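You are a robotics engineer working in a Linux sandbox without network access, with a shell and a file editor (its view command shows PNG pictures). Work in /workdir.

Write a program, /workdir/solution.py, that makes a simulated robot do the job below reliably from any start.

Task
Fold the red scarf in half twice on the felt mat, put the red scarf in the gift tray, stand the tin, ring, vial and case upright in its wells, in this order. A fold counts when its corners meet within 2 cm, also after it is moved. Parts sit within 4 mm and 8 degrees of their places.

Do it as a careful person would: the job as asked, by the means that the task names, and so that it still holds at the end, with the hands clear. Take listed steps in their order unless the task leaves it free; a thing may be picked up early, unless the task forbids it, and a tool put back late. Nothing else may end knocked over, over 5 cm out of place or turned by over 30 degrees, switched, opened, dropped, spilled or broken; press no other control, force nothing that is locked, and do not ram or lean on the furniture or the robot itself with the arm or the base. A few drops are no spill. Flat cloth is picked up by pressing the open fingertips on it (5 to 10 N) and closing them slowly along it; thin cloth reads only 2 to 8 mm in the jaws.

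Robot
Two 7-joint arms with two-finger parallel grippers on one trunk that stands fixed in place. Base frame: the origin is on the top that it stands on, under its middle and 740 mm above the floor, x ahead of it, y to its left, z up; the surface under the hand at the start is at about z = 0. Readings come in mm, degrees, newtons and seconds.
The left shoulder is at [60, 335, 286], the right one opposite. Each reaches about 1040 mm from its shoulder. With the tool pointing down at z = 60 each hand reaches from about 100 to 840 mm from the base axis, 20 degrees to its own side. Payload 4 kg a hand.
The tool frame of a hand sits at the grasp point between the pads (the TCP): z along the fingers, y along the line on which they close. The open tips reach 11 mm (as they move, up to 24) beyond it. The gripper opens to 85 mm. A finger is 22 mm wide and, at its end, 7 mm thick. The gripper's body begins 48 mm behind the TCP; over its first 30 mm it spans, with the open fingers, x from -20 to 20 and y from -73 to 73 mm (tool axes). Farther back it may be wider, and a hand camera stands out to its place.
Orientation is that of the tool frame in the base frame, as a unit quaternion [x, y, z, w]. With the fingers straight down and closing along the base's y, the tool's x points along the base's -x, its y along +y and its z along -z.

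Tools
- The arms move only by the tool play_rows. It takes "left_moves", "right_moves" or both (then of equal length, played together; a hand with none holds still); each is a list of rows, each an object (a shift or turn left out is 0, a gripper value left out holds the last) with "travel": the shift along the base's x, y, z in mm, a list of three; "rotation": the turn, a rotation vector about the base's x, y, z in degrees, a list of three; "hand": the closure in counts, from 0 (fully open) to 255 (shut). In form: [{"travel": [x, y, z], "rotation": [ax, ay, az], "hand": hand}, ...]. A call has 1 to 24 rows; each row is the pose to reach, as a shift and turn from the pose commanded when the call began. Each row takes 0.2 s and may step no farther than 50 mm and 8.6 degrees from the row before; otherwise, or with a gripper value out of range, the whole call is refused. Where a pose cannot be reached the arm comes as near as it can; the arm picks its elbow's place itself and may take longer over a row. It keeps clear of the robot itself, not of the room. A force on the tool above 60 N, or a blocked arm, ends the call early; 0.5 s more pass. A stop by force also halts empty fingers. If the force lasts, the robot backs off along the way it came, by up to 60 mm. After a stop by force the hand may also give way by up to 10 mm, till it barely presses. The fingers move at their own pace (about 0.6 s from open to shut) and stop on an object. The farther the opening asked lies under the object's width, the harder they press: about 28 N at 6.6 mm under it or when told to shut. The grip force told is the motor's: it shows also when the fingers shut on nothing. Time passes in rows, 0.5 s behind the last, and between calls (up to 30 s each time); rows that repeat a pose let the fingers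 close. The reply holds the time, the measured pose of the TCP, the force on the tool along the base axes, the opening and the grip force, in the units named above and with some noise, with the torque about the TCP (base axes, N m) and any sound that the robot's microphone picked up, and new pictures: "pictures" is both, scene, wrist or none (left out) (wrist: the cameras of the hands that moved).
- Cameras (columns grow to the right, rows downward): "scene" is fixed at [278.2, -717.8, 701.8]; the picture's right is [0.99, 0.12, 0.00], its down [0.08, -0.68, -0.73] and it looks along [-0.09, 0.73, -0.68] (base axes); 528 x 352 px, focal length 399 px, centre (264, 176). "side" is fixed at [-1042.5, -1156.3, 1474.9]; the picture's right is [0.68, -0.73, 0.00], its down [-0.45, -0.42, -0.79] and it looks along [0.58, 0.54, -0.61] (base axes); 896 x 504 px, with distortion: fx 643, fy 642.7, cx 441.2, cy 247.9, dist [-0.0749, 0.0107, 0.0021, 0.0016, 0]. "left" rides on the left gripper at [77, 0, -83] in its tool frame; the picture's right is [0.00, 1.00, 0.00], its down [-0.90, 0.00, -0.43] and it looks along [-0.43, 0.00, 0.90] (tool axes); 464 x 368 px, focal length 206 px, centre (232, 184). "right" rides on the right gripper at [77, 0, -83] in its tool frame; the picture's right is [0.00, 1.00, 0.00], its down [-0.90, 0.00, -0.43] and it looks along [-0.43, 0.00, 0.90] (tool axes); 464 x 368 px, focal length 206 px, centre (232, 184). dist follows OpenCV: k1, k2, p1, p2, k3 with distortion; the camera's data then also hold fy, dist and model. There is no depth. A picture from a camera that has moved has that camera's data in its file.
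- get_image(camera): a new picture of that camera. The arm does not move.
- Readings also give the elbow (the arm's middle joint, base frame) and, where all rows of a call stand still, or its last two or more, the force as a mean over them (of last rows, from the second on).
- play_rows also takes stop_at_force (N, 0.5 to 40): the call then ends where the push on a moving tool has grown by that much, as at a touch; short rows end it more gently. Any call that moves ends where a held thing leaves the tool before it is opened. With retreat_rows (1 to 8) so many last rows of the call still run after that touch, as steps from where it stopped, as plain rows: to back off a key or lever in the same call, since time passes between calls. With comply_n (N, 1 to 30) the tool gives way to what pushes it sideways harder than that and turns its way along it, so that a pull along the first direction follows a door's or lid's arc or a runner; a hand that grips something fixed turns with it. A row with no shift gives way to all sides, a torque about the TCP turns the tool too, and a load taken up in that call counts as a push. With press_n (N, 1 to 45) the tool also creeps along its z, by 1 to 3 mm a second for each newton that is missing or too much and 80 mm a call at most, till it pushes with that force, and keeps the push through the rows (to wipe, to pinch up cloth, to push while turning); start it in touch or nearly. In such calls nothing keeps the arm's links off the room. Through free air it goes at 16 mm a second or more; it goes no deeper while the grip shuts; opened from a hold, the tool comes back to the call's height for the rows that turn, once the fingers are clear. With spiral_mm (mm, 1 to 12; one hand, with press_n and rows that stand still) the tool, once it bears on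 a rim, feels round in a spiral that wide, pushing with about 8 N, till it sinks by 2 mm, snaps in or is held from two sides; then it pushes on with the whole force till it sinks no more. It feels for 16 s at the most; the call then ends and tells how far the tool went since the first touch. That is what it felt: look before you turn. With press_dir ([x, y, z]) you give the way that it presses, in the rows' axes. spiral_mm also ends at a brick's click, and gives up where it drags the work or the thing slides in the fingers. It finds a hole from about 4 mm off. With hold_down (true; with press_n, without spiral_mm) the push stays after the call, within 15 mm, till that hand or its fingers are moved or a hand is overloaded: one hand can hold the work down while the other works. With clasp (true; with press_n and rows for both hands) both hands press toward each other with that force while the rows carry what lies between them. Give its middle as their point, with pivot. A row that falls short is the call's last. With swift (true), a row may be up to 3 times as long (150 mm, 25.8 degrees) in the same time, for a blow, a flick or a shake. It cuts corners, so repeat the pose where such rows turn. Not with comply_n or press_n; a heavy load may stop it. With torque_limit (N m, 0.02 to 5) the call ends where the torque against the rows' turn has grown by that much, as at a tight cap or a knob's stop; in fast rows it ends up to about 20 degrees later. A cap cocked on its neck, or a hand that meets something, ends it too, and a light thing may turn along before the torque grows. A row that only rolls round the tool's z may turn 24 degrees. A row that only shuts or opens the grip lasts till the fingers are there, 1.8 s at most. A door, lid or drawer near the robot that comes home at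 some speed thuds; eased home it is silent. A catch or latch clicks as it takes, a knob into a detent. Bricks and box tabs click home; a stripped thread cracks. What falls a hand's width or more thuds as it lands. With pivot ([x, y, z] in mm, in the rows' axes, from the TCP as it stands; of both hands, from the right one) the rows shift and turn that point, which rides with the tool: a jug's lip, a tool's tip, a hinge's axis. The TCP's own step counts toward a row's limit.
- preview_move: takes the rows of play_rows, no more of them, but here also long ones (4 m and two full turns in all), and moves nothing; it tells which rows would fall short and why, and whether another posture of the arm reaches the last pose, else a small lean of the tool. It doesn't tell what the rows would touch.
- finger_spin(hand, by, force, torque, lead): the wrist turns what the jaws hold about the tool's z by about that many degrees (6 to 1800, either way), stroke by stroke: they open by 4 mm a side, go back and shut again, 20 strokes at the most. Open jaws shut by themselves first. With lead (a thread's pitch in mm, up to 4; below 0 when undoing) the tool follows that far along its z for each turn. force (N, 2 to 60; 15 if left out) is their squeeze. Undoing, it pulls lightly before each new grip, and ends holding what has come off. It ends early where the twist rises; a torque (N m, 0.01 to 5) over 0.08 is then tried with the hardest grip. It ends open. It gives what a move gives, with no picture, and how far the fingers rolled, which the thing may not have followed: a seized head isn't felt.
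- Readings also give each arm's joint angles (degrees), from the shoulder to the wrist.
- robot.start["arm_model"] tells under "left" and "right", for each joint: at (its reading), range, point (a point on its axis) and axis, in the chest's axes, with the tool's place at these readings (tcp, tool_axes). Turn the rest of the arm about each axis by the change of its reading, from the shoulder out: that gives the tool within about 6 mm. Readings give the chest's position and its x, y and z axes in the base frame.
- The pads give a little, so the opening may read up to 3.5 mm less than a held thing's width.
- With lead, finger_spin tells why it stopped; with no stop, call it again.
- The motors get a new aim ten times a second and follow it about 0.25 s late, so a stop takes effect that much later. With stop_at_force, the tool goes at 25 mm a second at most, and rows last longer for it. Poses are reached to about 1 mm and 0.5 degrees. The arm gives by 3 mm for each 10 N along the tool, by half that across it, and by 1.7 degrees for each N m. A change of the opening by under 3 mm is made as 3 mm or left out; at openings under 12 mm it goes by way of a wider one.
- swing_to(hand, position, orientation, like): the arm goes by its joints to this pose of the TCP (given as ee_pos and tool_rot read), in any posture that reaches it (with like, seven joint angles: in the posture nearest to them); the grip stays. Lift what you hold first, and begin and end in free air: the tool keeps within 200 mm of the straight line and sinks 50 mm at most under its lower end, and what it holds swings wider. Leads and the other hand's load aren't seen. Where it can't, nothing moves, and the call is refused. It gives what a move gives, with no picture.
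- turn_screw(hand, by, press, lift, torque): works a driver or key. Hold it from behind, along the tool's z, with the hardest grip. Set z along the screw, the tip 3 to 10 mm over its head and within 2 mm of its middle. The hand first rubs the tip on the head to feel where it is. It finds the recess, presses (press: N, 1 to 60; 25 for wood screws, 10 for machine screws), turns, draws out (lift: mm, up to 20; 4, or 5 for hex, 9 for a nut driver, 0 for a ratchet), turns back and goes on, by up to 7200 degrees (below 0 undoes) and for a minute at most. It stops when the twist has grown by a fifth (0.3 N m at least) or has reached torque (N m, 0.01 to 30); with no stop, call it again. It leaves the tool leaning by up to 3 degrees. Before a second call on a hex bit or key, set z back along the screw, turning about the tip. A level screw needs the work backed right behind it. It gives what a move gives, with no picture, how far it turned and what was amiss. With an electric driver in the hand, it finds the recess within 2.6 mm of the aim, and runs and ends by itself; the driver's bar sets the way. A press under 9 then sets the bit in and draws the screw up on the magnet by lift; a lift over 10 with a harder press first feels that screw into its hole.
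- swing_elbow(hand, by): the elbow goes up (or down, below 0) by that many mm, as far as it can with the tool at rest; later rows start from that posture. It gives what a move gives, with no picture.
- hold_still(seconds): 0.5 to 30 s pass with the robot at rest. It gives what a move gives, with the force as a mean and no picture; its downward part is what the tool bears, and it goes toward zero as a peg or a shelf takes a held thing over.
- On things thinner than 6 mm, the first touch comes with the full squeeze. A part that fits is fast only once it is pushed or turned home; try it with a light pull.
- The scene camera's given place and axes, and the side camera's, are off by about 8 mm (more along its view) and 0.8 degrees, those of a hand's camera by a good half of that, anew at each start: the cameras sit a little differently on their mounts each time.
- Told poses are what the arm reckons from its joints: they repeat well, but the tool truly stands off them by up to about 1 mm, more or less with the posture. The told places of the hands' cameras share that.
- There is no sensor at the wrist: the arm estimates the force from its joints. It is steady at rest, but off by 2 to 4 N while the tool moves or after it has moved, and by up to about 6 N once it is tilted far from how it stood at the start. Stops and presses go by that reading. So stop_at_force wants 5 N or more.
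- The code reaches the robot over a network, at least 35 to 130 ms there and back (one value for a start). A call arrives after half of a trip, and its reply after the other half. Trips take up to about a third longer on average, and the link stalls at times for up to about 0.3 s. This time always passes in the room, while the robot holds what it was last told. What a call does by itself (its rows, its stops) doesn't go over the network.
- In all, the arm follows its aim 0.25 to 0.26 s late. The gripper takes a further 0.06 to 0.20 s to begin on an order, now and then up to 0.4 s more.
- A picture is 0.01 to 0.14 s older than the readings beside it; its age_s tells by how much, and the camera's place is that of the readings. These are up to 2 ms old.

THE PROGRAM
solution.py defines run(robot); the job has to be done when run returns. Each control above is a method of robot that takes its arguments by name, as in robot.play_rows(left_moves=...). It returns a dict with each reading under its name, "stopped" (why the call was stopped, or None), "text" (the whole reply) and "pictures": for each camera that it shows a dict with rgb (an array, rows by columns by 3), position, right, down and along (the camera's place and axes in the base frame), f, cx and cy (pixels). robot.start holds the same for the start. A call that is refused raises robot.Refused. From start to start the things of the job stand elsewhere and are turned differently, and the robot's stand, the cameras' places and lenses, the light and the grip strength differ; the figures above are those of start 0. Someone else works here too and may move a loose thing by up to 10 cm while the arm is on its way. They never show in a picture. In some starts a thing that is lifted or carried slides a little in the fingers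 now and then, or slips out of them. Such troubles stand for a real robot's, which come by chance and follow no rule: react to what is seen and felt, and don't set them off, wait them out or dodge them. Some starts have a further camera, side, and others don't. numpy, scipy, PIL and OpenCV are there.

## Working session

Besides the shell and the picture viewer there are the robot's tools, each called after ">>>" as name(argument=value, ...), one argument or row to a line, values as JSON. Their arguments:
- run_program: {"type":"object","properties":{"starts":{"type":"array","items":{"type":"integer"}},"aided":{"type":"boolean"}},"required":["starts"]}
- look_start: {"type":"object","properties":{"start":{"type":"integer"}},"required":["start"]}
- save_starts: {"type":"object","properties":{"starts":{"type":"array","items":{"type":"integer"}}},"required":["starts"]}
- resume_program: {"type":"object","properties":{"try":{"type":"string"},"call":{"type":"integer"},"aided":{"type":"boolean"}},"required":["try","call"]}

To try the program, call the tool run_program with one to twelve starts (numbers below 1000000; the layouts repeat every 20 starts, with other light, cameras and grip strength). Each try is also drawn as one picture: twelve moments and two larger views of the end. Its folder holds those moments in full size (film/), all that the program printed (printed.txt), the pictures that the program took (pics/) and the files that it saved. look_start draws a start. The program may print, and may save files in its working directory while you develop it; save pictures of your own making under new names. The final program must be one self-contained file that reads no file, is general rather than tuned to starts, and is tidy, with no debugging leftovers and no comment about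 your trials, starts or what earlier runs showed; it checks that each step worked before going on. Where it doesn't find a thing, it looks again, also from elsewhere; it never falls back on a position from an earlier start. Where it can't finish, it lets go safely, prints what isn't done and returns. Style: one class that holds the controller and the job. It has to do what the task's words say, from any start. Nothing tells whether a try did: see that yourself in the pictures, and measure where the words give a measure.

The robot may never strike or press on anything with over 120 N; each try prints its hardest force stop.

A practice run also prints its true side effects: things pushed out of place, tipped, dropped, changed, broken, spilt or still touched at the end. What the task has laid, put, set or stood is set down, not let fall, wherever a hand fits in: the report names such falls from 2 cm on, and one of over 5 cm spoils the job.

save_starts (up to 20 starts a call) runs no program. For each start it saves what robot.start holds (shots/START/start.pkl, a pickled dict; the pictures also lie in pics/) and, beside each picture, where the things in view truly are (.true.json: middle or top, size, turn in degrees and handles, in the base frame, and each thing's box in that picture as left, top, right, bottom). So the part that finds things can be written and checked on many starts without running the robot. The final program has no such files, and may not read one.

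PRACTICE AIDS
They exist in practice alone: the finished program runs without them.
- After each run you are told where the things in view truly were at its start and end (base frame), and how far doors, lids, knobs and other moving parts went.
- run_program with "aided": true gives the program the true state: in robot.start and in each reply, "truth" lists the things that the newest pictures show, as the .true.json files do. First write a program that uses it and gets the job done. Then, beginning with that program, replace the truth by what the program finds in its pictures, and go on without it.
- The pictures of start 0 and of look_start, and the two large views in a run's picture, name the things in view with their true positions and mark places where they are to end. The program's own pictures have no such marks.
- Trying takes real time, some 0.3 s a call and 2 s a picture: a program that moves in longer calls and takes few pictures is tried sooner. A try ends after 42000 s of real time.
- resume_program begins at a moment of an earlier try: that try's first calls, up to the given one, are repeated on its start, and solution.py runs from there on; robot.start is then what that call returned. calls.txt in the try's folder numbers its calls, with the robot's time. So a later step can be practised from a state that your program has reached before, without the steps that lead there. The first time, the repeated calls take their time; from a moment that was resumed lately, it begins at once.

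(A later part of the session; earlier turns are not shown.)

View /tmp/a.png

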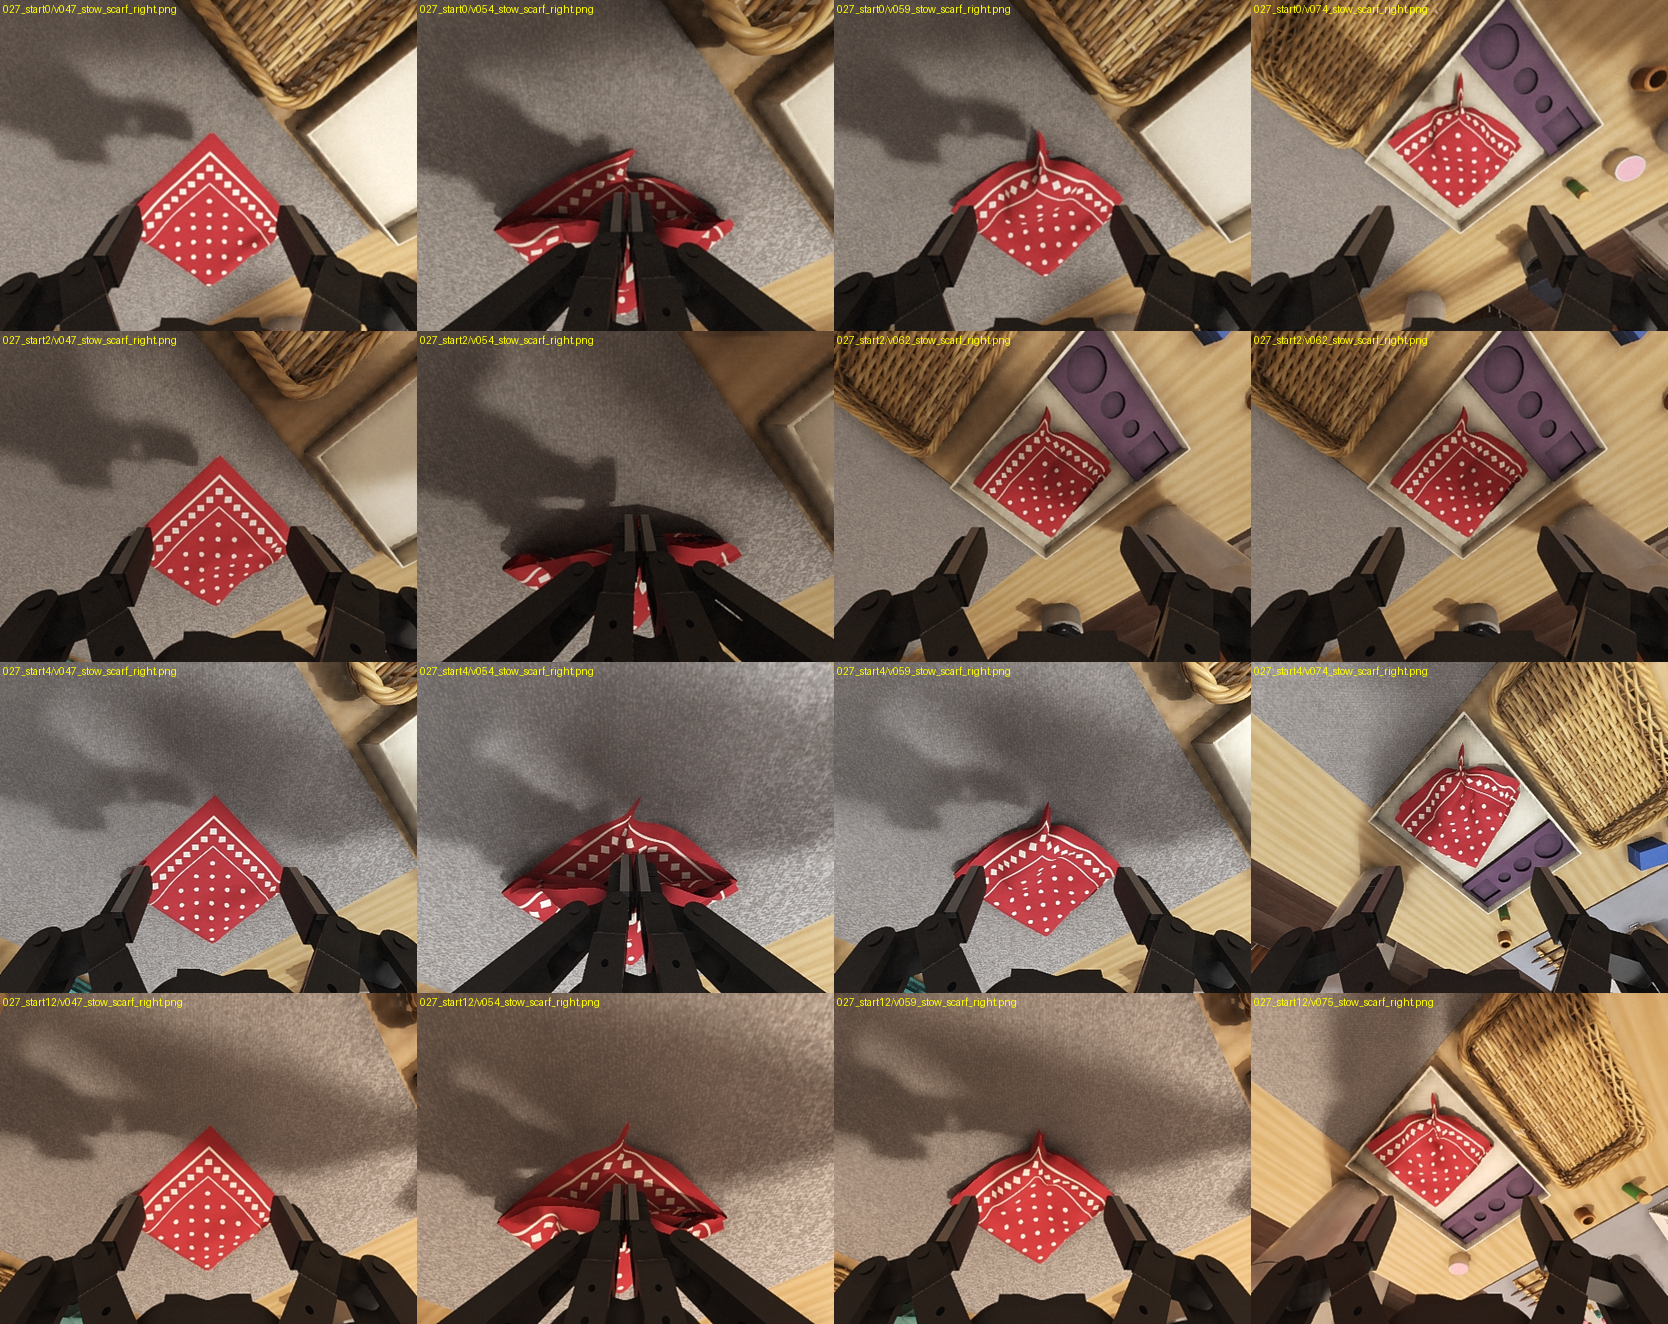

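```bash
cd /workdir && cat dev/p0_head.py dev/p1_motion.py
```

```text
"""Fold the red scarf twice, lay it in the gift tray and stand four parts in the tray's wells.

Lengths are in mm, angles in degrees, forces in newtons, all in the base frame unless said otherwise.
A hand's yaw is 0 with its camera toward -x and its jaws closing along y; its tilt leans it toward its camera.
The pose of a thing is (x, y, z of its foot, roll, pitch, yaw).
"""
import cv2
import numpy as np
from scipy.ndimage import map_coordinates, maximum_filter
from scipy.optimize import least_squares
from scipy.spatial.transform import Rotation as Rot

SIDES = {"left": 1, "right": -1}
UP = np.array([0.0, 0.0, 1.0])
DOWN = Rot.from_quat([0, 1, 0, 0])
WRIST = 309.0                   # from the TCP back to the wrist's centre
NEAR, FAR = 258.0, 712.0        # distances of the wrist from the shoulder at which the arm works well

SCARF, MAT = 360.0, 3.5         # side of the scarf, height at which it lies
PINCH, HALF = 161.0, 159.0      # from the scarf's middle to each hand when it pinches, and when it carries
FLIP_SLOPE = 26.0               # of the arc on which the second fold is turned over
BITE = 20.0                     # from the folded scarf's open corner to the fingers that take it
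INSERT_TOP, WELL_FLOOR = 16.0, 8.0
BAY = 147.0                     # from the row of wells to the middle of the tray's free bay
PARTS = {                       # width, height, place of the well along the row; in the order of the task
    "tin": (50.0, 25.0, 74.0),
    "ring": (32.0, 26.0, 16.5),
    "vial": (23.0, 42.0, -27.5),
    "case": (44.0, 29.0, -77.0),
}
OPEN_BY = 16.0                  # the jaws come down this much wider than the part
HOVERS = (110.0, 55.0)          # heights over the grasp from which a part is looked at
CARRY = 50.0                    # height of a carried part's foot

# Pictures are read in three tones: log brightness, log red over green and log blue over green.
LIGHT, RED, BLUE = np.eye(3)
CUES = {    # the tone in which a part stands out, that patch's size and height, and its ranges of red and blue
    "tin": (RED + BLUE, 20.0, 25.0, (0.04, 0.65), (-0.14, 0.22)),
    "ring": (-LIGHT, 9.0, 26.0, (0.11, 1.2), (-1.3, -0.08)),
    "vial": (-RED - 0.5 * BLUE, 8.0, 24.0, (-1.0, 0.15), (-1.5, -0.2)),
    "case": (BLUE - RED, 24.0, 22.0, (-0.8, -0.04), (0.15, 1.2)),
}
SURE = {"tin": 0.45, "ring": 0.86, "vial": 0.48, "case": 0.5}       # share of its edges that must show


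class Job:
    """Controller and job. A step that cannot be done raises RuntimeError, which work() reports."""

    def __init__(self, robot):
        self.robot = robot
        self.now = robot.start
        self.model = {s: {k: np.array(v, float) for k, v in robot.start["arm_model"][s].items()} for s in SIDES}
        self.chest = np.array(robot.start["chest position"], float)
        self.chest_axes = np.array(robot.start["chest axes"], float).T
        self.shoulder = {s: self.chest + self.chest_axes @ (self.model[s]["point"][0] * (1, 1, 0)) for s in SIDES}
        self.mount = {s: np.zeros(6) for s in SIDES}
        self.scarf = {}
        self.insert = None
        self.loose = {}
        self.done = []

    # ------------------------------------------------------------------ readings and kinematics

    def call(self, name, **args):
        self.now = getattr(self.robot, name)(**args)
        return self.now

    def pos(self, side):
        return np.array(self.now[side + "_ee_pos"], float)

    def ori(self, side):
        return Rot.from_quat(self.now[side + "_tool_rot"])

    def width(self, side):
        return float(self.now[side + "_width"])

    @staticmethod
    def tool(yaw, tilt=0.0):
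        return Rot.from_euler("z", yaw, degrees=True) * DOWN * Rot.from_euler("y", -tilt, degrees=True)

    @staticmethod
    def counts(width):
        return int(round(np.clip(255 * (1 - width / 85.0), 0, 255)))

    @staticmethod
    def tip(width):
        """How far the fingertips reach beyond the TCP at this opening."""
        return 24.0 - 13.0 * (width / 85.0) ** 2

    def wrist(self, side, pos, rot):
        """The wrist's centre, seen from the shoulder."""
        return pos - WRIST * rot.apply(UP) - self.shoulder[side]

    def strain(self, side, pos, rot):
        """How far the wrist would be outside the room in which the arm works well."""
        reach = self.wrist(side, pos, rot)
        distance = np.linalg.norm(reach)
        return max(0.0, NEAR - distance, distance - FAR, 190.0 - np.linalg.norm(reach[:2]))

    def leaning(self, side, pos, yaw, toward=None):
        """The pose at pos that leans no more than its reach asks, along the arm or along the bearing given."""
        pos = np.array(pos, float)
        toward = self.bearing(pos - self.shoulder[side]) if toward is None else toward
        hinge = np.r_[self.heading(toward + 90), 0]
        turns = [Rot.from_rotvec(hinge * np.radians(lean)) * self.tool(yaw) for lean in sorted(range(-36, 37), key=abs)]
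        return pos, min(turns, key=lambda rot: self.strain(side, pos, rot))

    def within(self, side, point, least, most):
        """The point, shifted along the arm until it lies between these distances from the shoulder."""
        out = point - self.shoulder[side][:2]
        return point + out * (np.clip(np.linalg.norm(out), least, most) / np.linalg.norm(out) - 1)

    def chain(self, side, joints):
        """TCP, tool axes, and a point and the axis of each joint."""
        model = self.model[side]
        turn, shift = self.chest_axes, self.chest
        points, axes = np.empty((7, 3)), np.empty((7, 3))
        steps = Rot.from_rotvec(model["axis"] * np.radians(joints - model["at"])[:, None]).as_matrix()
        for i in range(7):
            points[i] = turn @ model["point"][i] + shift
            axes[i] = turn @ model["axis"][i]
            turn = turn @ steps[i]
            shift = points[i] - turn @ model["point"][i]
        return turn @ model["tcp"] + shift, turn @ model["tool_axes"].T, points, axes

    def posture(self, side, pos, rot):
        """Joint angles that reach a pose with the elbow up, or None."""
        model, goal = self.model[side], rot.as_matrix()
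        low, high = model["range"].T + np.array([[1.5], [-1.5]])
        joints = np.array([self.bearing(self.wrist(side, pos, rot)) * np.sign(model["axis"][0][2]), 25, 0, 100, 0, 55, 0])
        _, facing, _, axes = self.chain(side, joints)
        twist = Rot.from_matrix(goal @ facing.T).as_quat()
        joints[6] = (np.degrees(2 * np.arctan2(twist[:3] @ axes[6], twist[3])) + 180) % 360 - 180
        for step in range(60):
            joints = np.clip(joints, low, high)
            tcp, facing, points, axes = self.chain(side, joints)
            error = np.r_[(pos - tcp) / 300.0, Rot.from_matrix(goal @ facing.T).as_rotvec()]
            if step > 5 and np.abs(error).max() < 2e-3:
                return joints
            jacobian = np.vstack([np.cross(axes, tcp - points).T / 300.0, axes.T])
            inverse = jacobian.T @ np.linalg.inv(jacobian @ jacobian.T + 2e-3 * np.eye(6))
            upright = -0.3 * np.radians(joints) * (np.arange(7) == 2) * (step < 25)
            change = inverse @ error + upright - inverse @ (jacobian @ upright)
            joints = joints + np.degrees(change * min(1.0, 0.4 / max(np.abs(change).max(), 1e-9)))
        return None

    def stance(self, side, pos, rot):
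        """A pose as the wrist's radius and bearing about the shoulder, height, unwrapped yaw and the hand's lean."""
        reach = self.wrist(side, pos, rot)
        _, _, z, w = (DOWN.inv() * rot).as_quat()
        bearing = self.bearing(reach)
        yaw = bearing + (-np.degrees(2 * np.arctan2(z, w)) - bearing) % 360
        lean = np.degrees((self.tool(yaw).inv() * rot).as_rotvec())
        return np.r_[np.linalg.norm(reach[:2]), bearing, pos[2], yaw, lean[:2]]

    def from_stance(self, side, stance):
        radius, bearing, z, yaw = stance[:4]
        rot = self.tool(yaw) * Rot.from_rotvec(np.radians(np.r_[stance[4:], 0]))
        return np.r_[self.shoulder[side][:2] + radius * self.heading(bearing) + WRIST * rot.apply(UP)[:2], z], rot

    # ------------------------------------------------------------------ moving

    def rows(self, rows, **options):
        return self.call("play_rows", **{side + "_moves": r for side, r in rows.items()}, **options)

    def grip(self, sides, *widths):
        self.rows({side: [{"hand": self.counts(w)} for w in widths] for side in sides})

    def spaced(self, paths, step):
        """Rows of poses through the waypoints of each hand; a waypoint is a position or (position, rotation)."""
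        last = {side: (self.pos(side), self.ori(side)) for side in paths}
        rows = []
        for waypoints in zip(*paths.values()):
            goal = {s: w if isinstance(w, tuple) else (w, last[s][1]) for s, w in zip(paths, waypoints)}
            legs = {s: (goal[s][0] - last[s][0], (goal[s][1] * last[s][1].inv()).as_rotvec()) for s in paths}
            count = max(1, *(int(np.ceil(max(np.linalg.norm(shift) / step, np.degrees(np.linalg.norm(turn)) / 8.0)))
                             for shift, turn in legs.values()))
            rows += [{s: (last[s][0] + f * shift, Rot.from_rotvec(f * turn) * last[s][1])
                      for s, (shift, turn) in legs.items()} for f in np.arange(1, count + 1) / count]
            last = goal
        return rows

    def near(self, side, pos, rot, distance=6.0):
        return (np.linalg.norm(self.pos(side) - pos) < distance
                and np.degrees((rot * self.ori(side).inv()).magnitude()) < distance / 2)

    def follow(self, rows, grip=None, **options):
        """Plays rows of poses; tells whether the hands got through them."""
        hand = {} if grip is None else {"hand": self.counts(grip)}
        while rows:
            batch, rows = rows[:24], rows[24:]
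            moves = {}
            for side in batch[0]:
                here, back = self.pos(side), self.ori(side).inv()
                moves[side] = [{"travel": (row[side][0] - here).tolist(),
                                "rotation": np.degrees((row[side][1] * back).as_rotvec()).tolist(), **hand}
                               for row in batch]
            if self.rows(moves, **options)["stopped"] or not all(self.near(s, *p, 8.0) for s, p in batch[-1].items()):
                return False
            rows = rows and self.spaced({side: [row[side] for row in rows] for side in rows[0]}, 49.0)
        return True

    def move(self, paths, step=45.0, **options):
        return self.follow(self.spaced(paths, step), **options)

    def swing(self, side, pos, rot):
        """Goes by the joints, to an elbow-up posture where there is one."""
        like = self.posture(side, pos, rot)
        try:
            self.call("swing_to", hand=side, position=pos.tolist(), orientation=rot.as_quat().tolist(),
                      **({} if like is None else {"like": like.tolist()}))
        except self.robot.Refused:
            return False
        return self.near(side, pos, rot)

    def round_shoulder(self, side, pos, rot, **options):
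        """Goes round the shoulder, the way that keeps the wrist within its reach and its range of turn."""
        start, end = self.stance(side, self.pos(side), self.ori(side)), self.stance(side, pos, rot)
        span = end - start
        length = np.linalg.norm([span[0], np.radians(span[1]) * max(start[0], end[0]), span[2]])
        count = int(max(length / 40, np.linalg.norm(span[3:]) / 7.5)) + 1
        return self.move({side: [self.from_stance(side, start + span * (k + 1) / count) for k in range(count)]},
                         step=48.0, **options)

    def travel(self, side, pos, rot, **options):
        """Takes an empty hand through free air."""
        if self.round_shoulder(side, pos, rot, **options):
            return True
        self.rise(side, 200.0)
        return (self.swing(side, np.r_[pos[:2], max(pos[2], 160.0)], rot)
                and self.move({side: [(pos, rot)]}, **options))

    def rise(self, side, z, **options):
        if self.pos(side)[2] < z - 3:
            self.move({side: [np.r_[self.pos(side)[:2], z]]}, **options)

    def view_from(self, side, point, z, yaw):
        """A view from a pose in free air, or None where the hand does not get there."""
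        if self.travel(side, *self.leaning(side, np.r_[point, z], yaw), grip=85.0):
            return self.look(side)
        return None

    def park(self, side):
        """Takes a hand up and over to its own side of the scarf."""
        sign = SIDES[side]
        aside = sign * max(335.0, sign * self.scarf[side][1] + 200.0)
        if not self.travel(side, *self.leaning(side, [350.0, aside, 360.0], 180.0), grip=85.0):
            raise RuntimeError(f"the {side} hand cannot get out of the way")
```

```bash
cd /workdir && cat dev/p2_vision.py
```

```text
    # ------------------------------------------------------------------ pictures

    @staticmethod
    def develop(picture):
        """A view: the picture's tones and the camera as the arm tells it."""
        rgb = np.asarray(picture["rgb"], np.float32)
        logs = np.log(cv2.GaussianBlur(rgb, (0, 0), 0.6) + 6)
        return {"tones": np.dstack([logs.mean(2), logs[..., 0] - logs[..., 1], logs[..., 2] - logs[..., 1]]),
                "redness": rgb[..., 0] - rgb[..., 1],
                "told": (np.array(picture["position"], float),
                         np.array([picture[k] for k in ("right", "down", "along")], float).T),
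                "f": picture["f"], "centre": np.array([picture["cx"], picture["cy"]]) - 0.5}

    @staticmethod
    def mounted(view, mount):
        """The view with its camera corrected by a shift and a turn on its mount."""
        eye, axes = view["told"]
        return dict(view, eye=eye + axes @ mount[:3], axes=axes @ Rot.from_rotvec(np.radians(mount[3:])).as_matrix())

    def look(self, side):
        reply = self.rows({side: [{}]}, pictures="wrist")
        return self.mounted(self.develop(reply["pictures"][side]), self.mount[side])

    @staticmethod
    def project(view, points):
        local = (points - view["eye"]) @ view["axes"]
        return view["f"] * local[..., :2] / np.maximum(local[..., 2:], 1e-3) + view["centre"]

    @staticmethod
    def ground(view, pixels, z):
        """Where the rays through these pixels meet the level z; rays that do not go down end far away."""
        rays = np.c_[(pixels - view["centre"]) / view["f"], np.ones(len(pixels))] @ view["axes"].T
        return view["eye"][:2] + rays[:, :2] * (z - view["eye"][2]) / np.minimum(rays[:, 2:], -1e-3)

    @staticmethod
    def sample(image, pixels):
        """Values between the pixels; NaN outside the picture."""
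        if image.ndim == 3:
            return np.stack([Job.sample(image[..., k], pixels) for k in range(3)], -1)
        return map_coordinates(image, [pixels[..., 1], pixels[..., 0]], order=1, cval=np.nan)

    @staticmethod
    def heading(angle):
        return np.array([np.cos(np.radians(angle)), np.sin(np.radians(angle))])

    @staticmethod
    def bearing(vector):
        return float(np.degrees(np.arctan2(vector[1], vector[0])))

    @staticmethod
    def turned(vectors, angle):
        c, s = Job.heading(angle)
        return np.asarray(vectors, float) @ np.array([[c, s], [-s, c]])

    # ------------------------------------------------------------------ seeing the scarf

    @staticmethod
    def cloth(view):
        """Mask of the largest red patch, with the dots of its pattern filled."""
        tones = view["tones"]
        red = ((tones[..., 1] > 0.65) & (tones[..., 2] > -0.25)).astype(np.uint8)
        red = cv2.morphologyEx(red, cv2.MORPH_CLOSE, np.ones((9, 9), np.uint8))
        patches = cv2.findContours(red, cv2.RETR_EXTERNAL, cv2.CHAIN_APPROX_NONE)[0]
        mask = np.zeros_like(red)
        if patches:
            cv2.drawContours(mask, [max(patches, key=cv2.contourArea)], 0, 1, -1)
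        return mask

    def hem(self, view):
        """Pixels, to a fraction, at which the scarf borders on the mat."""
        contours = cv2.findContours(self.cloth(view), cv2.RETR_EXTERNAL, cv2.CHAIN_APPROX_NONE)[0]
        if not contours or len(contours[0]) < 40:
            return np.empty((0, 2))
        border = contours[0][:, 0].astype(float)
        along = np.roll(border, -4, 0) - np.roll(border, 4, 0)
        outward = np.c_[-along[:, 1], along[:, 0]] / np.maximum(np.linalg.norm(along, axis=1), 1e-6)[:, None]
        probes = border[:, None] + np.arange(-3, 3.01, 0.5)[:, None] * outward[:, None]
        redness, tones = self.sample(view["redness"], probes), self.sample(view["tones"], probes)
        inner, outer = redness[:, :3].max(1), redness[:, -1]
        on_mat = ((tones[:, -1, 0] > tones[:, 0, 0] - 0.35) & (tones[:, -1, 1] < 0.25) & (tones[:, -1, 2] > -0.35)
                  & (inner - outer > 20))
        share = np.clip((redness - outer[:, None]) / np.maximum(inner - outer, 1)[:, None], 0, 1)
        return (border + (0.5 * share[:, 3:].sum(1) - 1.75)[:, None] * outward)[on_mat]

    def flat_scarf(self, views):
        """Rough middle and angle of the flat scarf, or None unless all of it shows."""
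        points = np.vstack([self.ground(v, self.hem(v), MAT) for v in views]).astype(np.float32)
        if len(points) < 100:
            return None
        middle, size, angle = cv2.minAreaRect(points)
        if np.abs(np.array(size) - SCARF).max() > 30:
            return None
        return np.r_[middle, (angle + 45) % 90 - 45]

    def calibrate(self, views, square):
        """Finds the camera's mount and the scarf's square that agree best with its hem in all views."""
        hems = [self.hem(v)[::2] for v in views]

        def misfit(x):
            points = np.vstack([self.ground(self.mounted(v, x[:6]), h, MAT) for v, h in zip(views, hems)])
            return np.r_[np.abs(self.turned(points - x[6:8], -x[8])).max(1) - x[9] / 2, x[:3] / 5, x[3:6] / 0.5]

        rough = least_squares(misfit, np.r_[np.zeros(6), square, SCARF], loss="soft_l1", f_scale=5)
        fine = least_squares(misfit, rough.x, loss="cauchy", f_scale=0.6)
        errors = np.split(np.abs(fine.fun[:-6]), np.cumsum([len(h) for h in hems])[:-1])
        return fine.x[:6], fine.x[6:9], max(np.percentile(e, 70) for e in errors if len(e))

    # ------------------------------------------------------------------ seeing rigid things
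    # A thing is drawn as edge points: place, direction, and the mix of tones that rises by 1 to the right of it.

    @staticmethod
    def arc(radius, z, rise, middle=(0.0, 0.0), toward=0.0, span=360.0, count=32):
        angles = np.radians(toward + ((np.arange(count) + 0.5) / count - 0.5) * span)
        c, s = np.cos(angles), np.sin(angles)
        return np.c_[middle[0] + radius * c, middle[1] + radius * s, np.full(count, z), -s, c, np.zeros(count),
                     np.tile(rise, (count, 1))]

    @staticmethod
    def stroke(start, end, rise, count=8):
        start, span = np.array(start, float), np.subtract(end, start)
        return np.c_[start + np.linspace(0.14, 0.86, count)[:, None] * span,
                     np.tile(np.r_[span / np.linalg.norm(span), rise], (count, 1))]

    def square(self, side, z, rises, middle=(0.0, 0.0)):
        corners = [np.r_[self.heading(90 * k - 45) * side / 2 ** 0.5 + middle, z] for k in range(5)]
        return np.vstack([self.stroke(a, b, rise, 10) for a, b, rise in zip(corners, corners[1:], rises)])

    def drawing(self, name, eye):
        """The edges of a thing, in its own frame, that a camera at eye sees."""
        if name == "tin":
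            return np.vstack([self.arc(24.1, 25.0, -BLUE / 0.13), self.arc(20.5, 25.0, -RED / 0.08)])
        if name == "ring":
            return self.arc(10.55, 26.3, LIGHT / 0.3)
        if name == "vial":
            near = self.bearing(eye)
            flank = 11.1 * self.heading(near + 90)
            return np.vstack([self.arc(8.6, 31.3, (-RED - 0.2 * LIGHT) / 0.2, toward=near, span=130, count=16),
                              self.arc(9.85, 41.4, -LIGHT / 0.15, toward=near, span=170, count=12),
                              self.stroke(np.r_[flank, 0], np.r_[flank, 30], (RED + 0.2 * LIGHT) / 0.15),
                              self.stroke(np.r_[-flank, 30], np.r_[-flank, 0], (RED + 0.2 * LIGHT) / 0.15)])
        if name == "case":
            walls = [eye[:2] @ self.heading(90 * k) > 22 + 0.05 * eye[2] for k in range(4)]
            return self.square(44.0, 29.0, [-LIGHT / 0.3 if shows else (RED - BLUE) / 0.35 for shows in walls])
        edges = [self.stroke((106, 41.4, INSERT_TOP), (-106, 41.4, INSERT_TOP), (LIGHT - RED) / 0.3, 24)]
        for part, (width, _, place) in PARTS.items():
            if part in self.done:
                continue
            if part == "case":
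                edges.append(self.square(width + 2, INSERT_TOP, [LIGHT / 0.12] * 4, (place, 0)))
            else:
                edges.append(self.arc(width / 2 + 1, INSERT_TOP, LIGHT / 0.12, (place, 0)))
        return np.vstack(edges)

    @staticmethod
    def attitude(pose):
        return Rot.from_euler("zyx", pose[:2:-1], degrees=True)

    def seen_edges(self, view, name, pose):
        return self.drawing(name, self.attitude(pose).inv().apply(view["eye"] - pose[:3]))

    def imaged(self, view, edges, pose):
        """Pixels of the edge points of a thing at this pose, and the normals there."""
        turn = self.attitude(pose).as_matrix().T
        points = edges[:, :3] @ turn + pose[:3]
        pixels = self.project(view, points)
        along = self.project(view, points + 0.5 * edges[:, 3:6] @ turn) - pixels
        return pixels, np.c_[-along[:, 1], along[:, 0]] / np.maximum(np.linalg.norm(along, axis=1), 1e-9)[:, None]

    def contrast(self, view, edges, pixels, normals):
        step = self.sample(view["tones"], pixels + normals) - self.sample(view["tones"], pixels - normals)
        return np.nan_to_num((step * edges[:, 6:]).sum(-1))

    def snap(self, view, name, pose, reach):
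        """Slides a thing's drawing over the picture by up to reach pixels; gives the best pose and its support."""
        edges = self.seen_edges(view, name, pose)
        pixels, normals = self.imaged(view, edges, pose)
        grid = np.arange(-reach, reach + 0.1, max(1.0, reach / 8))
        shifts = np.stack(np.meshgrid(grid, grid), -1).reshape(-1, 2)
        support = np.clip(self.contrast(view, edges, pixels + shifts[:, None], normals), -1, 1).mean(1)
        level = pose[2] + edges[:, 2].mean()
        anchor = self.project(view, np.r_[pose[:2], level])
        place = self.ground(view, anchor + shifts[[support.argmax()]], level)[0]
        return np.r_[place, pose[2:]], support.max()

    def fit(self, views, name, pose, free=None, reaches=(4, 2)):
        """Draws a thing onto the nearest edges in the views; gives its pose and the share of it that shows."""
        pose = np.array(pose, float)
        free = list(free or ((0, 1, 5) if name in ("case", "insert") else (0, 1)))
        for reach in reaches:
            matches = []
            for view in views:
                edges = self.seen_edges(view, name, pose)
                pixels, normals = self.imaged(view, edges, pose)
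                steps = np.arange(-reach - 0.5, reach + 0.51, 0.5)
                rise = self.contrast(view, edges, pixels + steps[:, None, None] * normals, normals)
                best = (rise * np.exp(-0.5 * (steps[:, None] / reach) ** 2))[1:-1].argmax(0) + 1
                before, peak, after = (rise[best + k, np.arange(len(best))] for k in (-1, 0, 1))
                nudge = np.clip(0.25 * (after - before) / np.maximum(2 * peak - before - after, 1e-6), -0.5, 0.5)
                matches.append((view, edges, pixels + (steps[best] + nudge)[:, None] * normals, normals,
                                np.sqrt(np.clip(peak, 0, 1))))

            def misfit(change, start=pose, matches=matches):
                trial = start.copy()
                trial[free] += change
                return np.concatenate([((self.imaged(v, e, trial)[0] - found) * n).sum(1) * weight
                                       for v, e, found, n, weight in matches] + [change / 100])

            pose[free] += least_squares(misfit, np.zeros(len(free)), loss="cauchy", f_scale=reach / 5).x
        rises = [self.contrast(v, e, *self.imaged(v, e, pose)) for v, e, *_ in matches]
        return pose, float(np.clip(np.concatenate(rises), -1, 1).mean())

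    def find_insert(self, view):
        """Pose of the purple insert, its y toward the tray's bay, or None."""
        tones = view["tones"]
        purple = ((tones[..., 1] > 0.17) & (tones[..., 1] < 0.55) & (tones[..., 2] > 0.11)).astype(np.uint8)
        purple = cv2.morphologyEx(purple, cv2.MORPH_OPEN, np.ones((3, 3), np.uint8))
        for patch in cv2.findContours(purple, cv2.RETR_EXTERNAL, cv2.CHAIN_APPROX_NONE)[0]:
            points = self.ground(view, patch[:, 0].astype(float), INSERT_TOP).astype(np.float32)
            middle, size, angle = cv2.minAreaRect(points)
            if 180 < max(size) < 230 and 50 < min(size) < 100:
                angle += 90 * (size[1] > size[0])
                starts = [self.snap(view, "insert", np.r_[middle, 0, 0, 0, (a + 180) % 360 - 180], 8)[0]
                          for a in (angle, angle + 180)]
                pose, support = max((self.fit([view], "insert", p) for p in starts), key=lambda found: found[1])
                if support > 0.35:
                    return pose
        return None

    def in_tray_frame(self, point):
        return self.turned(point[:2] - self.insert[:2], -self.insert[5])

    def find_part(self, view, name, near=None, within=130.0):
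        """Pose of a part that stands on the table beside the tray (and within reach of near), or None."""
        tone, size, level, reds, blues = CUES[name]
        scale = view["f"] / (view["eye"][2] - level)
        cue = (view["tones"] @ tone).astype(np.float32)
        blobs = cv2.GaussianBlur(cue, (0, 0), 0.5 * size * scale) - cv2.GaussianBlur(cue, (0, 0), 1.2 * size * scale)
        _, red, blue = cv2.split(cv2.GaussianBlur(view["tones"], (0, 0), 1.0))
        tinted = (reds[0] < red) & (red < reds[1]) & (blues[0] < blue) & (blue < blues[1])
        rows, columns = np.nonzero((blobs == maximum_filter(blobs, 7)) & (blobs > 0.02) & tinted)
        order = np.argsort(-blobs[rows, columns])
        starts = []
        for place in self.ground(view, np.c_[columns, rows][order].astype(float), level):
            x, y = self.in_tray_frame(place)
            if (abs(x) < 109 and -44 < y < 256) or abs(x) > 450 or not -245 < y < 260:
                continue
            if near is None or np.linalg.norm(place - near[:2]) < within:
                starts += [self.snap(view, name, np.r_[place, 0, 0, 0, yaw], round(12 * scale))
                           for yaw in (range(0, 90, 10) if name == "case" else (0,))]
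            if len(starts) >= 30:
                break
        fits = [self.fit([view], name, pose) for pose, _ in sorted(starts, key=lambda start: -start[1])[:3]]
        pose, support = max(fits, key=lambda found: found[1], default=(None, 0))
        return pose if support > SURE[name] else None
```

```bash
cd /workdir && cat dev/p3_cloth.py
```

```text
    # ------------------------------------------------------------------ finding the work

    def survey(self):
        """Finds the scarf and the tray, and learns from the scarf's hem how each camera sits on its hand."""
        for side, sign in SIDES.items():
            self.rise(side, 330.0, grip=85.0)
        for side, sign in SIDES.items():
            if not self.swing(side, *self.leaning(side, [380.0, sign * 270.0, 400.0], 180.0)):
                raise RuntimeError(f"the {side} hand cannot get over the table")
        views = {side: [self.look(side)] for side in SIDES}
        square = self.flat_scarf(views["left"] + views["right"])
        for side, point in (("left", (420, 100)), ("left", (420, 480)), ("right", (420, -100)), ("right", (420, -480))):
            if square is None:
                views[side] += filter(None, [self.view_from(side, point, 400.0, 180.0)])
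                square = self.flat_scarf(views[side][-1:])
        if square is None:
            raise RuntimeError("the flat scarf is not in sight")
        self.scarf = {side: square for side in SIDES}
        self.park("right")
        for side in SIDES:
            self.study_scarf(side, views[side])
            self.park(side)
        self.find_tray(self.mounted(views["right"][0], self.mount["right"]))

    def study_scarf(self, side, views):
        sign = SIDES[side]
        for _ in range(3):
            middle, angle = self.scarf[side][:2], self.scarf[side][2]
            for offset, z, yaw, reach in (((0, 0), 340, 180, 590), ((0, 150), 200, 180 + 90 * sign, 620),
                                          ((110, 160), 140, 180, 660), ((-90, 120), 220, 180 - 90 * sign, 620)):
                point = self.within(side, middle + self.turned([offset[0], sign * offset[1]], angle), 220, reach)
                views = views + list(filter(None, [self.view_from(side, point, z, yaw + angle)]))
            mount, square, error = self.calibrate(views, self.scarf[side])
            if error < 1.5 and len(views) > 2:
                self.mount[side], self.scarf[side] = mount, square
                return
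            views, self.scarf[side] = [], square
        raise RuntimeError("the views of the scarf do not agree")

    def find_tray(self, view=None):
        """Finds the insert from above, then measures its wells from two sides."""
        rough = view and self.find_insert(view)
        for point in ((380, -200), (330, -450), (250, -650), (520, -400)):
            if rough is None:
                view = self.view_from("right", point, 380.0, 180.0)
                rough = view and self.find_insert(view)
        if rough is None:
            raise RuntimeError("the gift tray is not in sight")
        self.insert = rough

    # ------------------------------------------------------------------ handling cloth

    def press(self, rows, force):
        self.rows(rows, press_n=force, press_dir=[0, 0, -1])

    def pinch(self, spots, opening, force, stride):
        """Presses the open fingertips on at each hand's (point, yaw) and closes them along the mat."""
        landing = MAT + 0.3 + self.tip(opening)
        if not self.move({side: [(np.r_[point, landing + above], self.tool(yaw)) for above in (30, 1)]
                          for side, (point, yaw) in spots.items()}, grip=opening):
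            raise RuntimeError("the fingers cannot get down to the scarf")
        self.press({side: [{}] * 4 for side in spots}, force)
        for _ in range(3):
            start = max(self.width(side) for side in spots)
            if start < 15:
                break
            widths = np.linspace(start, 10 if stride < 10 else 12, max(1, round((start - 10) / stride)) + 1)[1:]
            self.press({side: [{"hand": self.counts(w), "travel": [0, 0, self.tip(w) - self.tip(start)]}
                               for w in widths] for side in spots}, force)
            if force > 12:
                force = 8
                self.press({side: [{}] * 3 for side in spots}, force)
        self.grip(spots, 0)

    def carry_cloth(self, paths, step):
        """Moves hands that hold cloth. A stop for a lost load counts only if the jaws are empty too."""
        rows = self.spaced(paths, step)
        for _ in range(4):
            arrived = self.follow(rows)
            if min(self.width(side) for side in paths) < 0.25:
                raise RuntimeError("the scarf slipped out of the fingers")
            if arrived:
                return
            side = next(iter(paths))
            passed = int(np.argmin([np.linalg.norm(row[side][0] - self.pos(side)) for row in rows]))
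            rows = self.spaced({side: [row[side] for row in rows[passed:]] for side in paths}, 49.0)
        raise RuntimeError("the hands cannot carry the scarf on")

    def cloth_outline(self, view, z):
        """The scarf's outline on the level z, without the stretches that the fingers or the picture's edge cut."""
        contours = cv2.findContours(self.cloth(view), cv2.RETR_EXTERNAL, cv2.CHAIN_APPROX_NONE)[0]
        if not contours or len(contours[0]) < 40:
            raise RuntimeError("the scarf is not where it was laid")
        return self.ground(view, contours[0][:, 0].astype(float), z)

    def corner(self, outline, outward):
        """The corner of an outline that points along this bearing."""
        along, across = self.turned(outline, -outward).T
        band = across[(along < along.max() - 8) & (along > along.max() - 22)]
        return self.turned([along.max(), (band.min() + band.max()) / 2], outward)

    def fold_once(self):
        """Lifts the scarf by the middles of two opposite edges and lays it down halved. Both hands keep hold."""
        middle, angle = self.scarf["left"][:2], self.scarf["left"][2]
        spots = {side: (self.scarf[side][:2] + self.turned([0, sign * PINCH], self.scarf[side][2]), 276.0 + angle)
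                 for side, sign in SIDES.items()}
        for side, (point, yaw) in spots.items():
            if not self.travel(side, np.r_[point, 130.0], self.tool(yaw)):
                raise RuntimeError("the scarf's edge is out of reach")
        empty = list(SIDES)
        for _ in range(3):
            self.pinch({side: spots[side] for side in empty}, 33.0, 42.0, 4.0)
            empty = [side for side in SIDES if self.width(side) < 1.0]
            if not empty:
                break
            self.move({side: [self.pos(side) + 25 * UP] for side in empty})
            self.grip(empty, 33.0)
        else:
            raise RuntimeError("the fingers get no hold of the scarf")

        def both(waypoints):
            return {side: [self.leaning(side, np.r_[point + self.turned([0, sign * HALF], angle), z],
                                        270.0 + angle, 90.0 + angle) for point, z in waypoints]
                    for side, sign in SIDES.items()}

        hang = middle + self.turned([590.0 - middle[0], np.clip(100.0 - middle[1], -25, 110)], angle)
        self.carry_cloth(both([(middle, 100), (middle, 235), ((middle + hang) / 2, 235), (hang, 235)]), 35.0)
        self.rows({side: [{}] * 5 for side in SIDES})
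        back = -self.heading(angle)
        self.carry_cloth(both([(hang + back * run, z) for run, z in ((30, 222), (55, 190), (255, 50), (280, 36))]), 25.0)
        return hang + back * 280, angle

    def fold_again(self, crease, angle):
        """The left hand turns its end of the crease over onto the other one."""
        def at(x, y, z):
            return np.r_[crease + self.turned([x, y], angle), z]

        self.grip(["right"], 26.0)
        self.move({"right": [at(-5, -HALF, 110)]})
        view = self.view_from("right", self.within("right", at(150, -100, 0)[:2], 250, 640), 240.0, 180.0 + angle)
        outline = self.turned(self.cloth_outline(view, MAT + 1) - crease, -angle)
        far, near = self.corner(outline, 45.0), self.corner(outline, -45.0)
        shift = self.flip_shift(far, near)
        self.travel("right", *self.leaning("right", at(110, -HALF - 300, 240), 180.0))
        path = []
        for phase in np.arange(1, 13) / 12:
            bulge, drift = 0.9 * HALF * np.sin(np.pi * phase), 50.0 * phase
            ahead, up = bulge * self.heading(FLIP_SLOPE) + (drift, 0.7 * drift)
            path.append((at(ahead + phase * shift[0], HALF * np.cos(np.pi * phase) + phase * shift[1], 36 + up),
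                         self.tool(270.0 + angle - 180 * phase)))
        self.carry_cloth({"left": path + [at(shift[0], shift[1] - HALF, 40)]}, 25.0)
        self.grip(["left"], 26.0)
        self.move({"left": [self.pos("left") + 70 * UP, at(80, -60, 190)]})
        self.park("left")
        return at(near[0], near[1], 0)[:2]

    def flip_shift(self, far, near):
        return np.array([0.0, 2.0])

    def stow_scarf(self, corner, angle):
        """Takes all four layers at the open corner, with a finger on each side of it, and lays them in the bay."""
        yaw = 135.0 + angle
        inward = self.heading(yaw)
        for _ in range(3):
            view = self.view_from("right", corner + inward * BITE, 130.0, yaw)
            corner = self.corner(self.cloth_outline(view, MAT + 1.5), yaw + 180) + 2.5 * inward
            spot = corner + inward * BITE
            self.pinch({"right": (spot, yaw)}, 85.0, 10.0, 25.0)
            self.move({"right": [np.r_[spot + inward * 5, 45], np.r_[spot + inward * 35, 75]]}, step=20.0)
            view = self.look("right")
            left_behind = np.linalg.norm(self.cloth_outline(view, MAT) - spot, axis=1).min() < 15
            if self.width("right") > 0.25 and not left_behind:
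                break
            self.move({"right": [np.r_[spot + inward * 5, 45], np.r_[spot, 31]]}, step=20.0)
            self.grip(["right"], 15, 25, 35)
            self.rise("right", 110.0)
        else:
            raise RuntimeError("the fingers do not get all layers of the scarf")
        length = 240.0 - BITE
        bay = self.insert[:2] + self.turned([0, BAY], self.insert[5])
        trail = max((self.insert[5] + a for a in (135.0, 225.0)),
                    key=lambda a: np.linalg.norm(bay + 120 * self.heading(a) - self.shoulder["right"][:2]))
        hang, forward, run = bay + 120 * self.heading(trail), -self.heading(trail), 238.0 - BITE
        self.carry_cloth({"right": [self.leaning("right", np.r_[spot + inward * out, z], yaw)
                                    for out, z in ((120, 200), (150, length + 80))]}, 30.0)
        start = self.stance("right", self.pos("right"), self.ori("right"))
        end = self.stance("right", *self.leaning("right", np.r_[hang, length + 80], trail))
        self.carry_cloth({"right": [self.from_stance("right", start + f * (end - start))
                                    for f in np.arange(1, 5) / 4]}, 30.0)
        self.rows({"right": [{}] * 5})
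        self.carry_cloth({"right": [self.leaning("right", np.r_[hang + forward * x, z], trail)
                                    for x, z in ((0, length + 35), (20, length + 5), (run - 35, 62), (run, 31))]}, 20.0)
        self.grip(["right"], 15, 25, 35)
        self.move({"right": [self.pos("right") + 30 * UP, np.r_[hang + forward * (run - 25), 110]]})
        view = self.view_from("right", self.within("right", bay + forward * 40, 260, 640), 220.0, trail)
        x, y = np.array([self.in_tray_frame(p) for p in self.cloth_outline(view, 10.0)]).T
        if np.abs(x).max() > 118 or np.abs(y - BAY).max() > 118:
            raise RuntimeError("the scarf does not lie inside the tray's bay")
```

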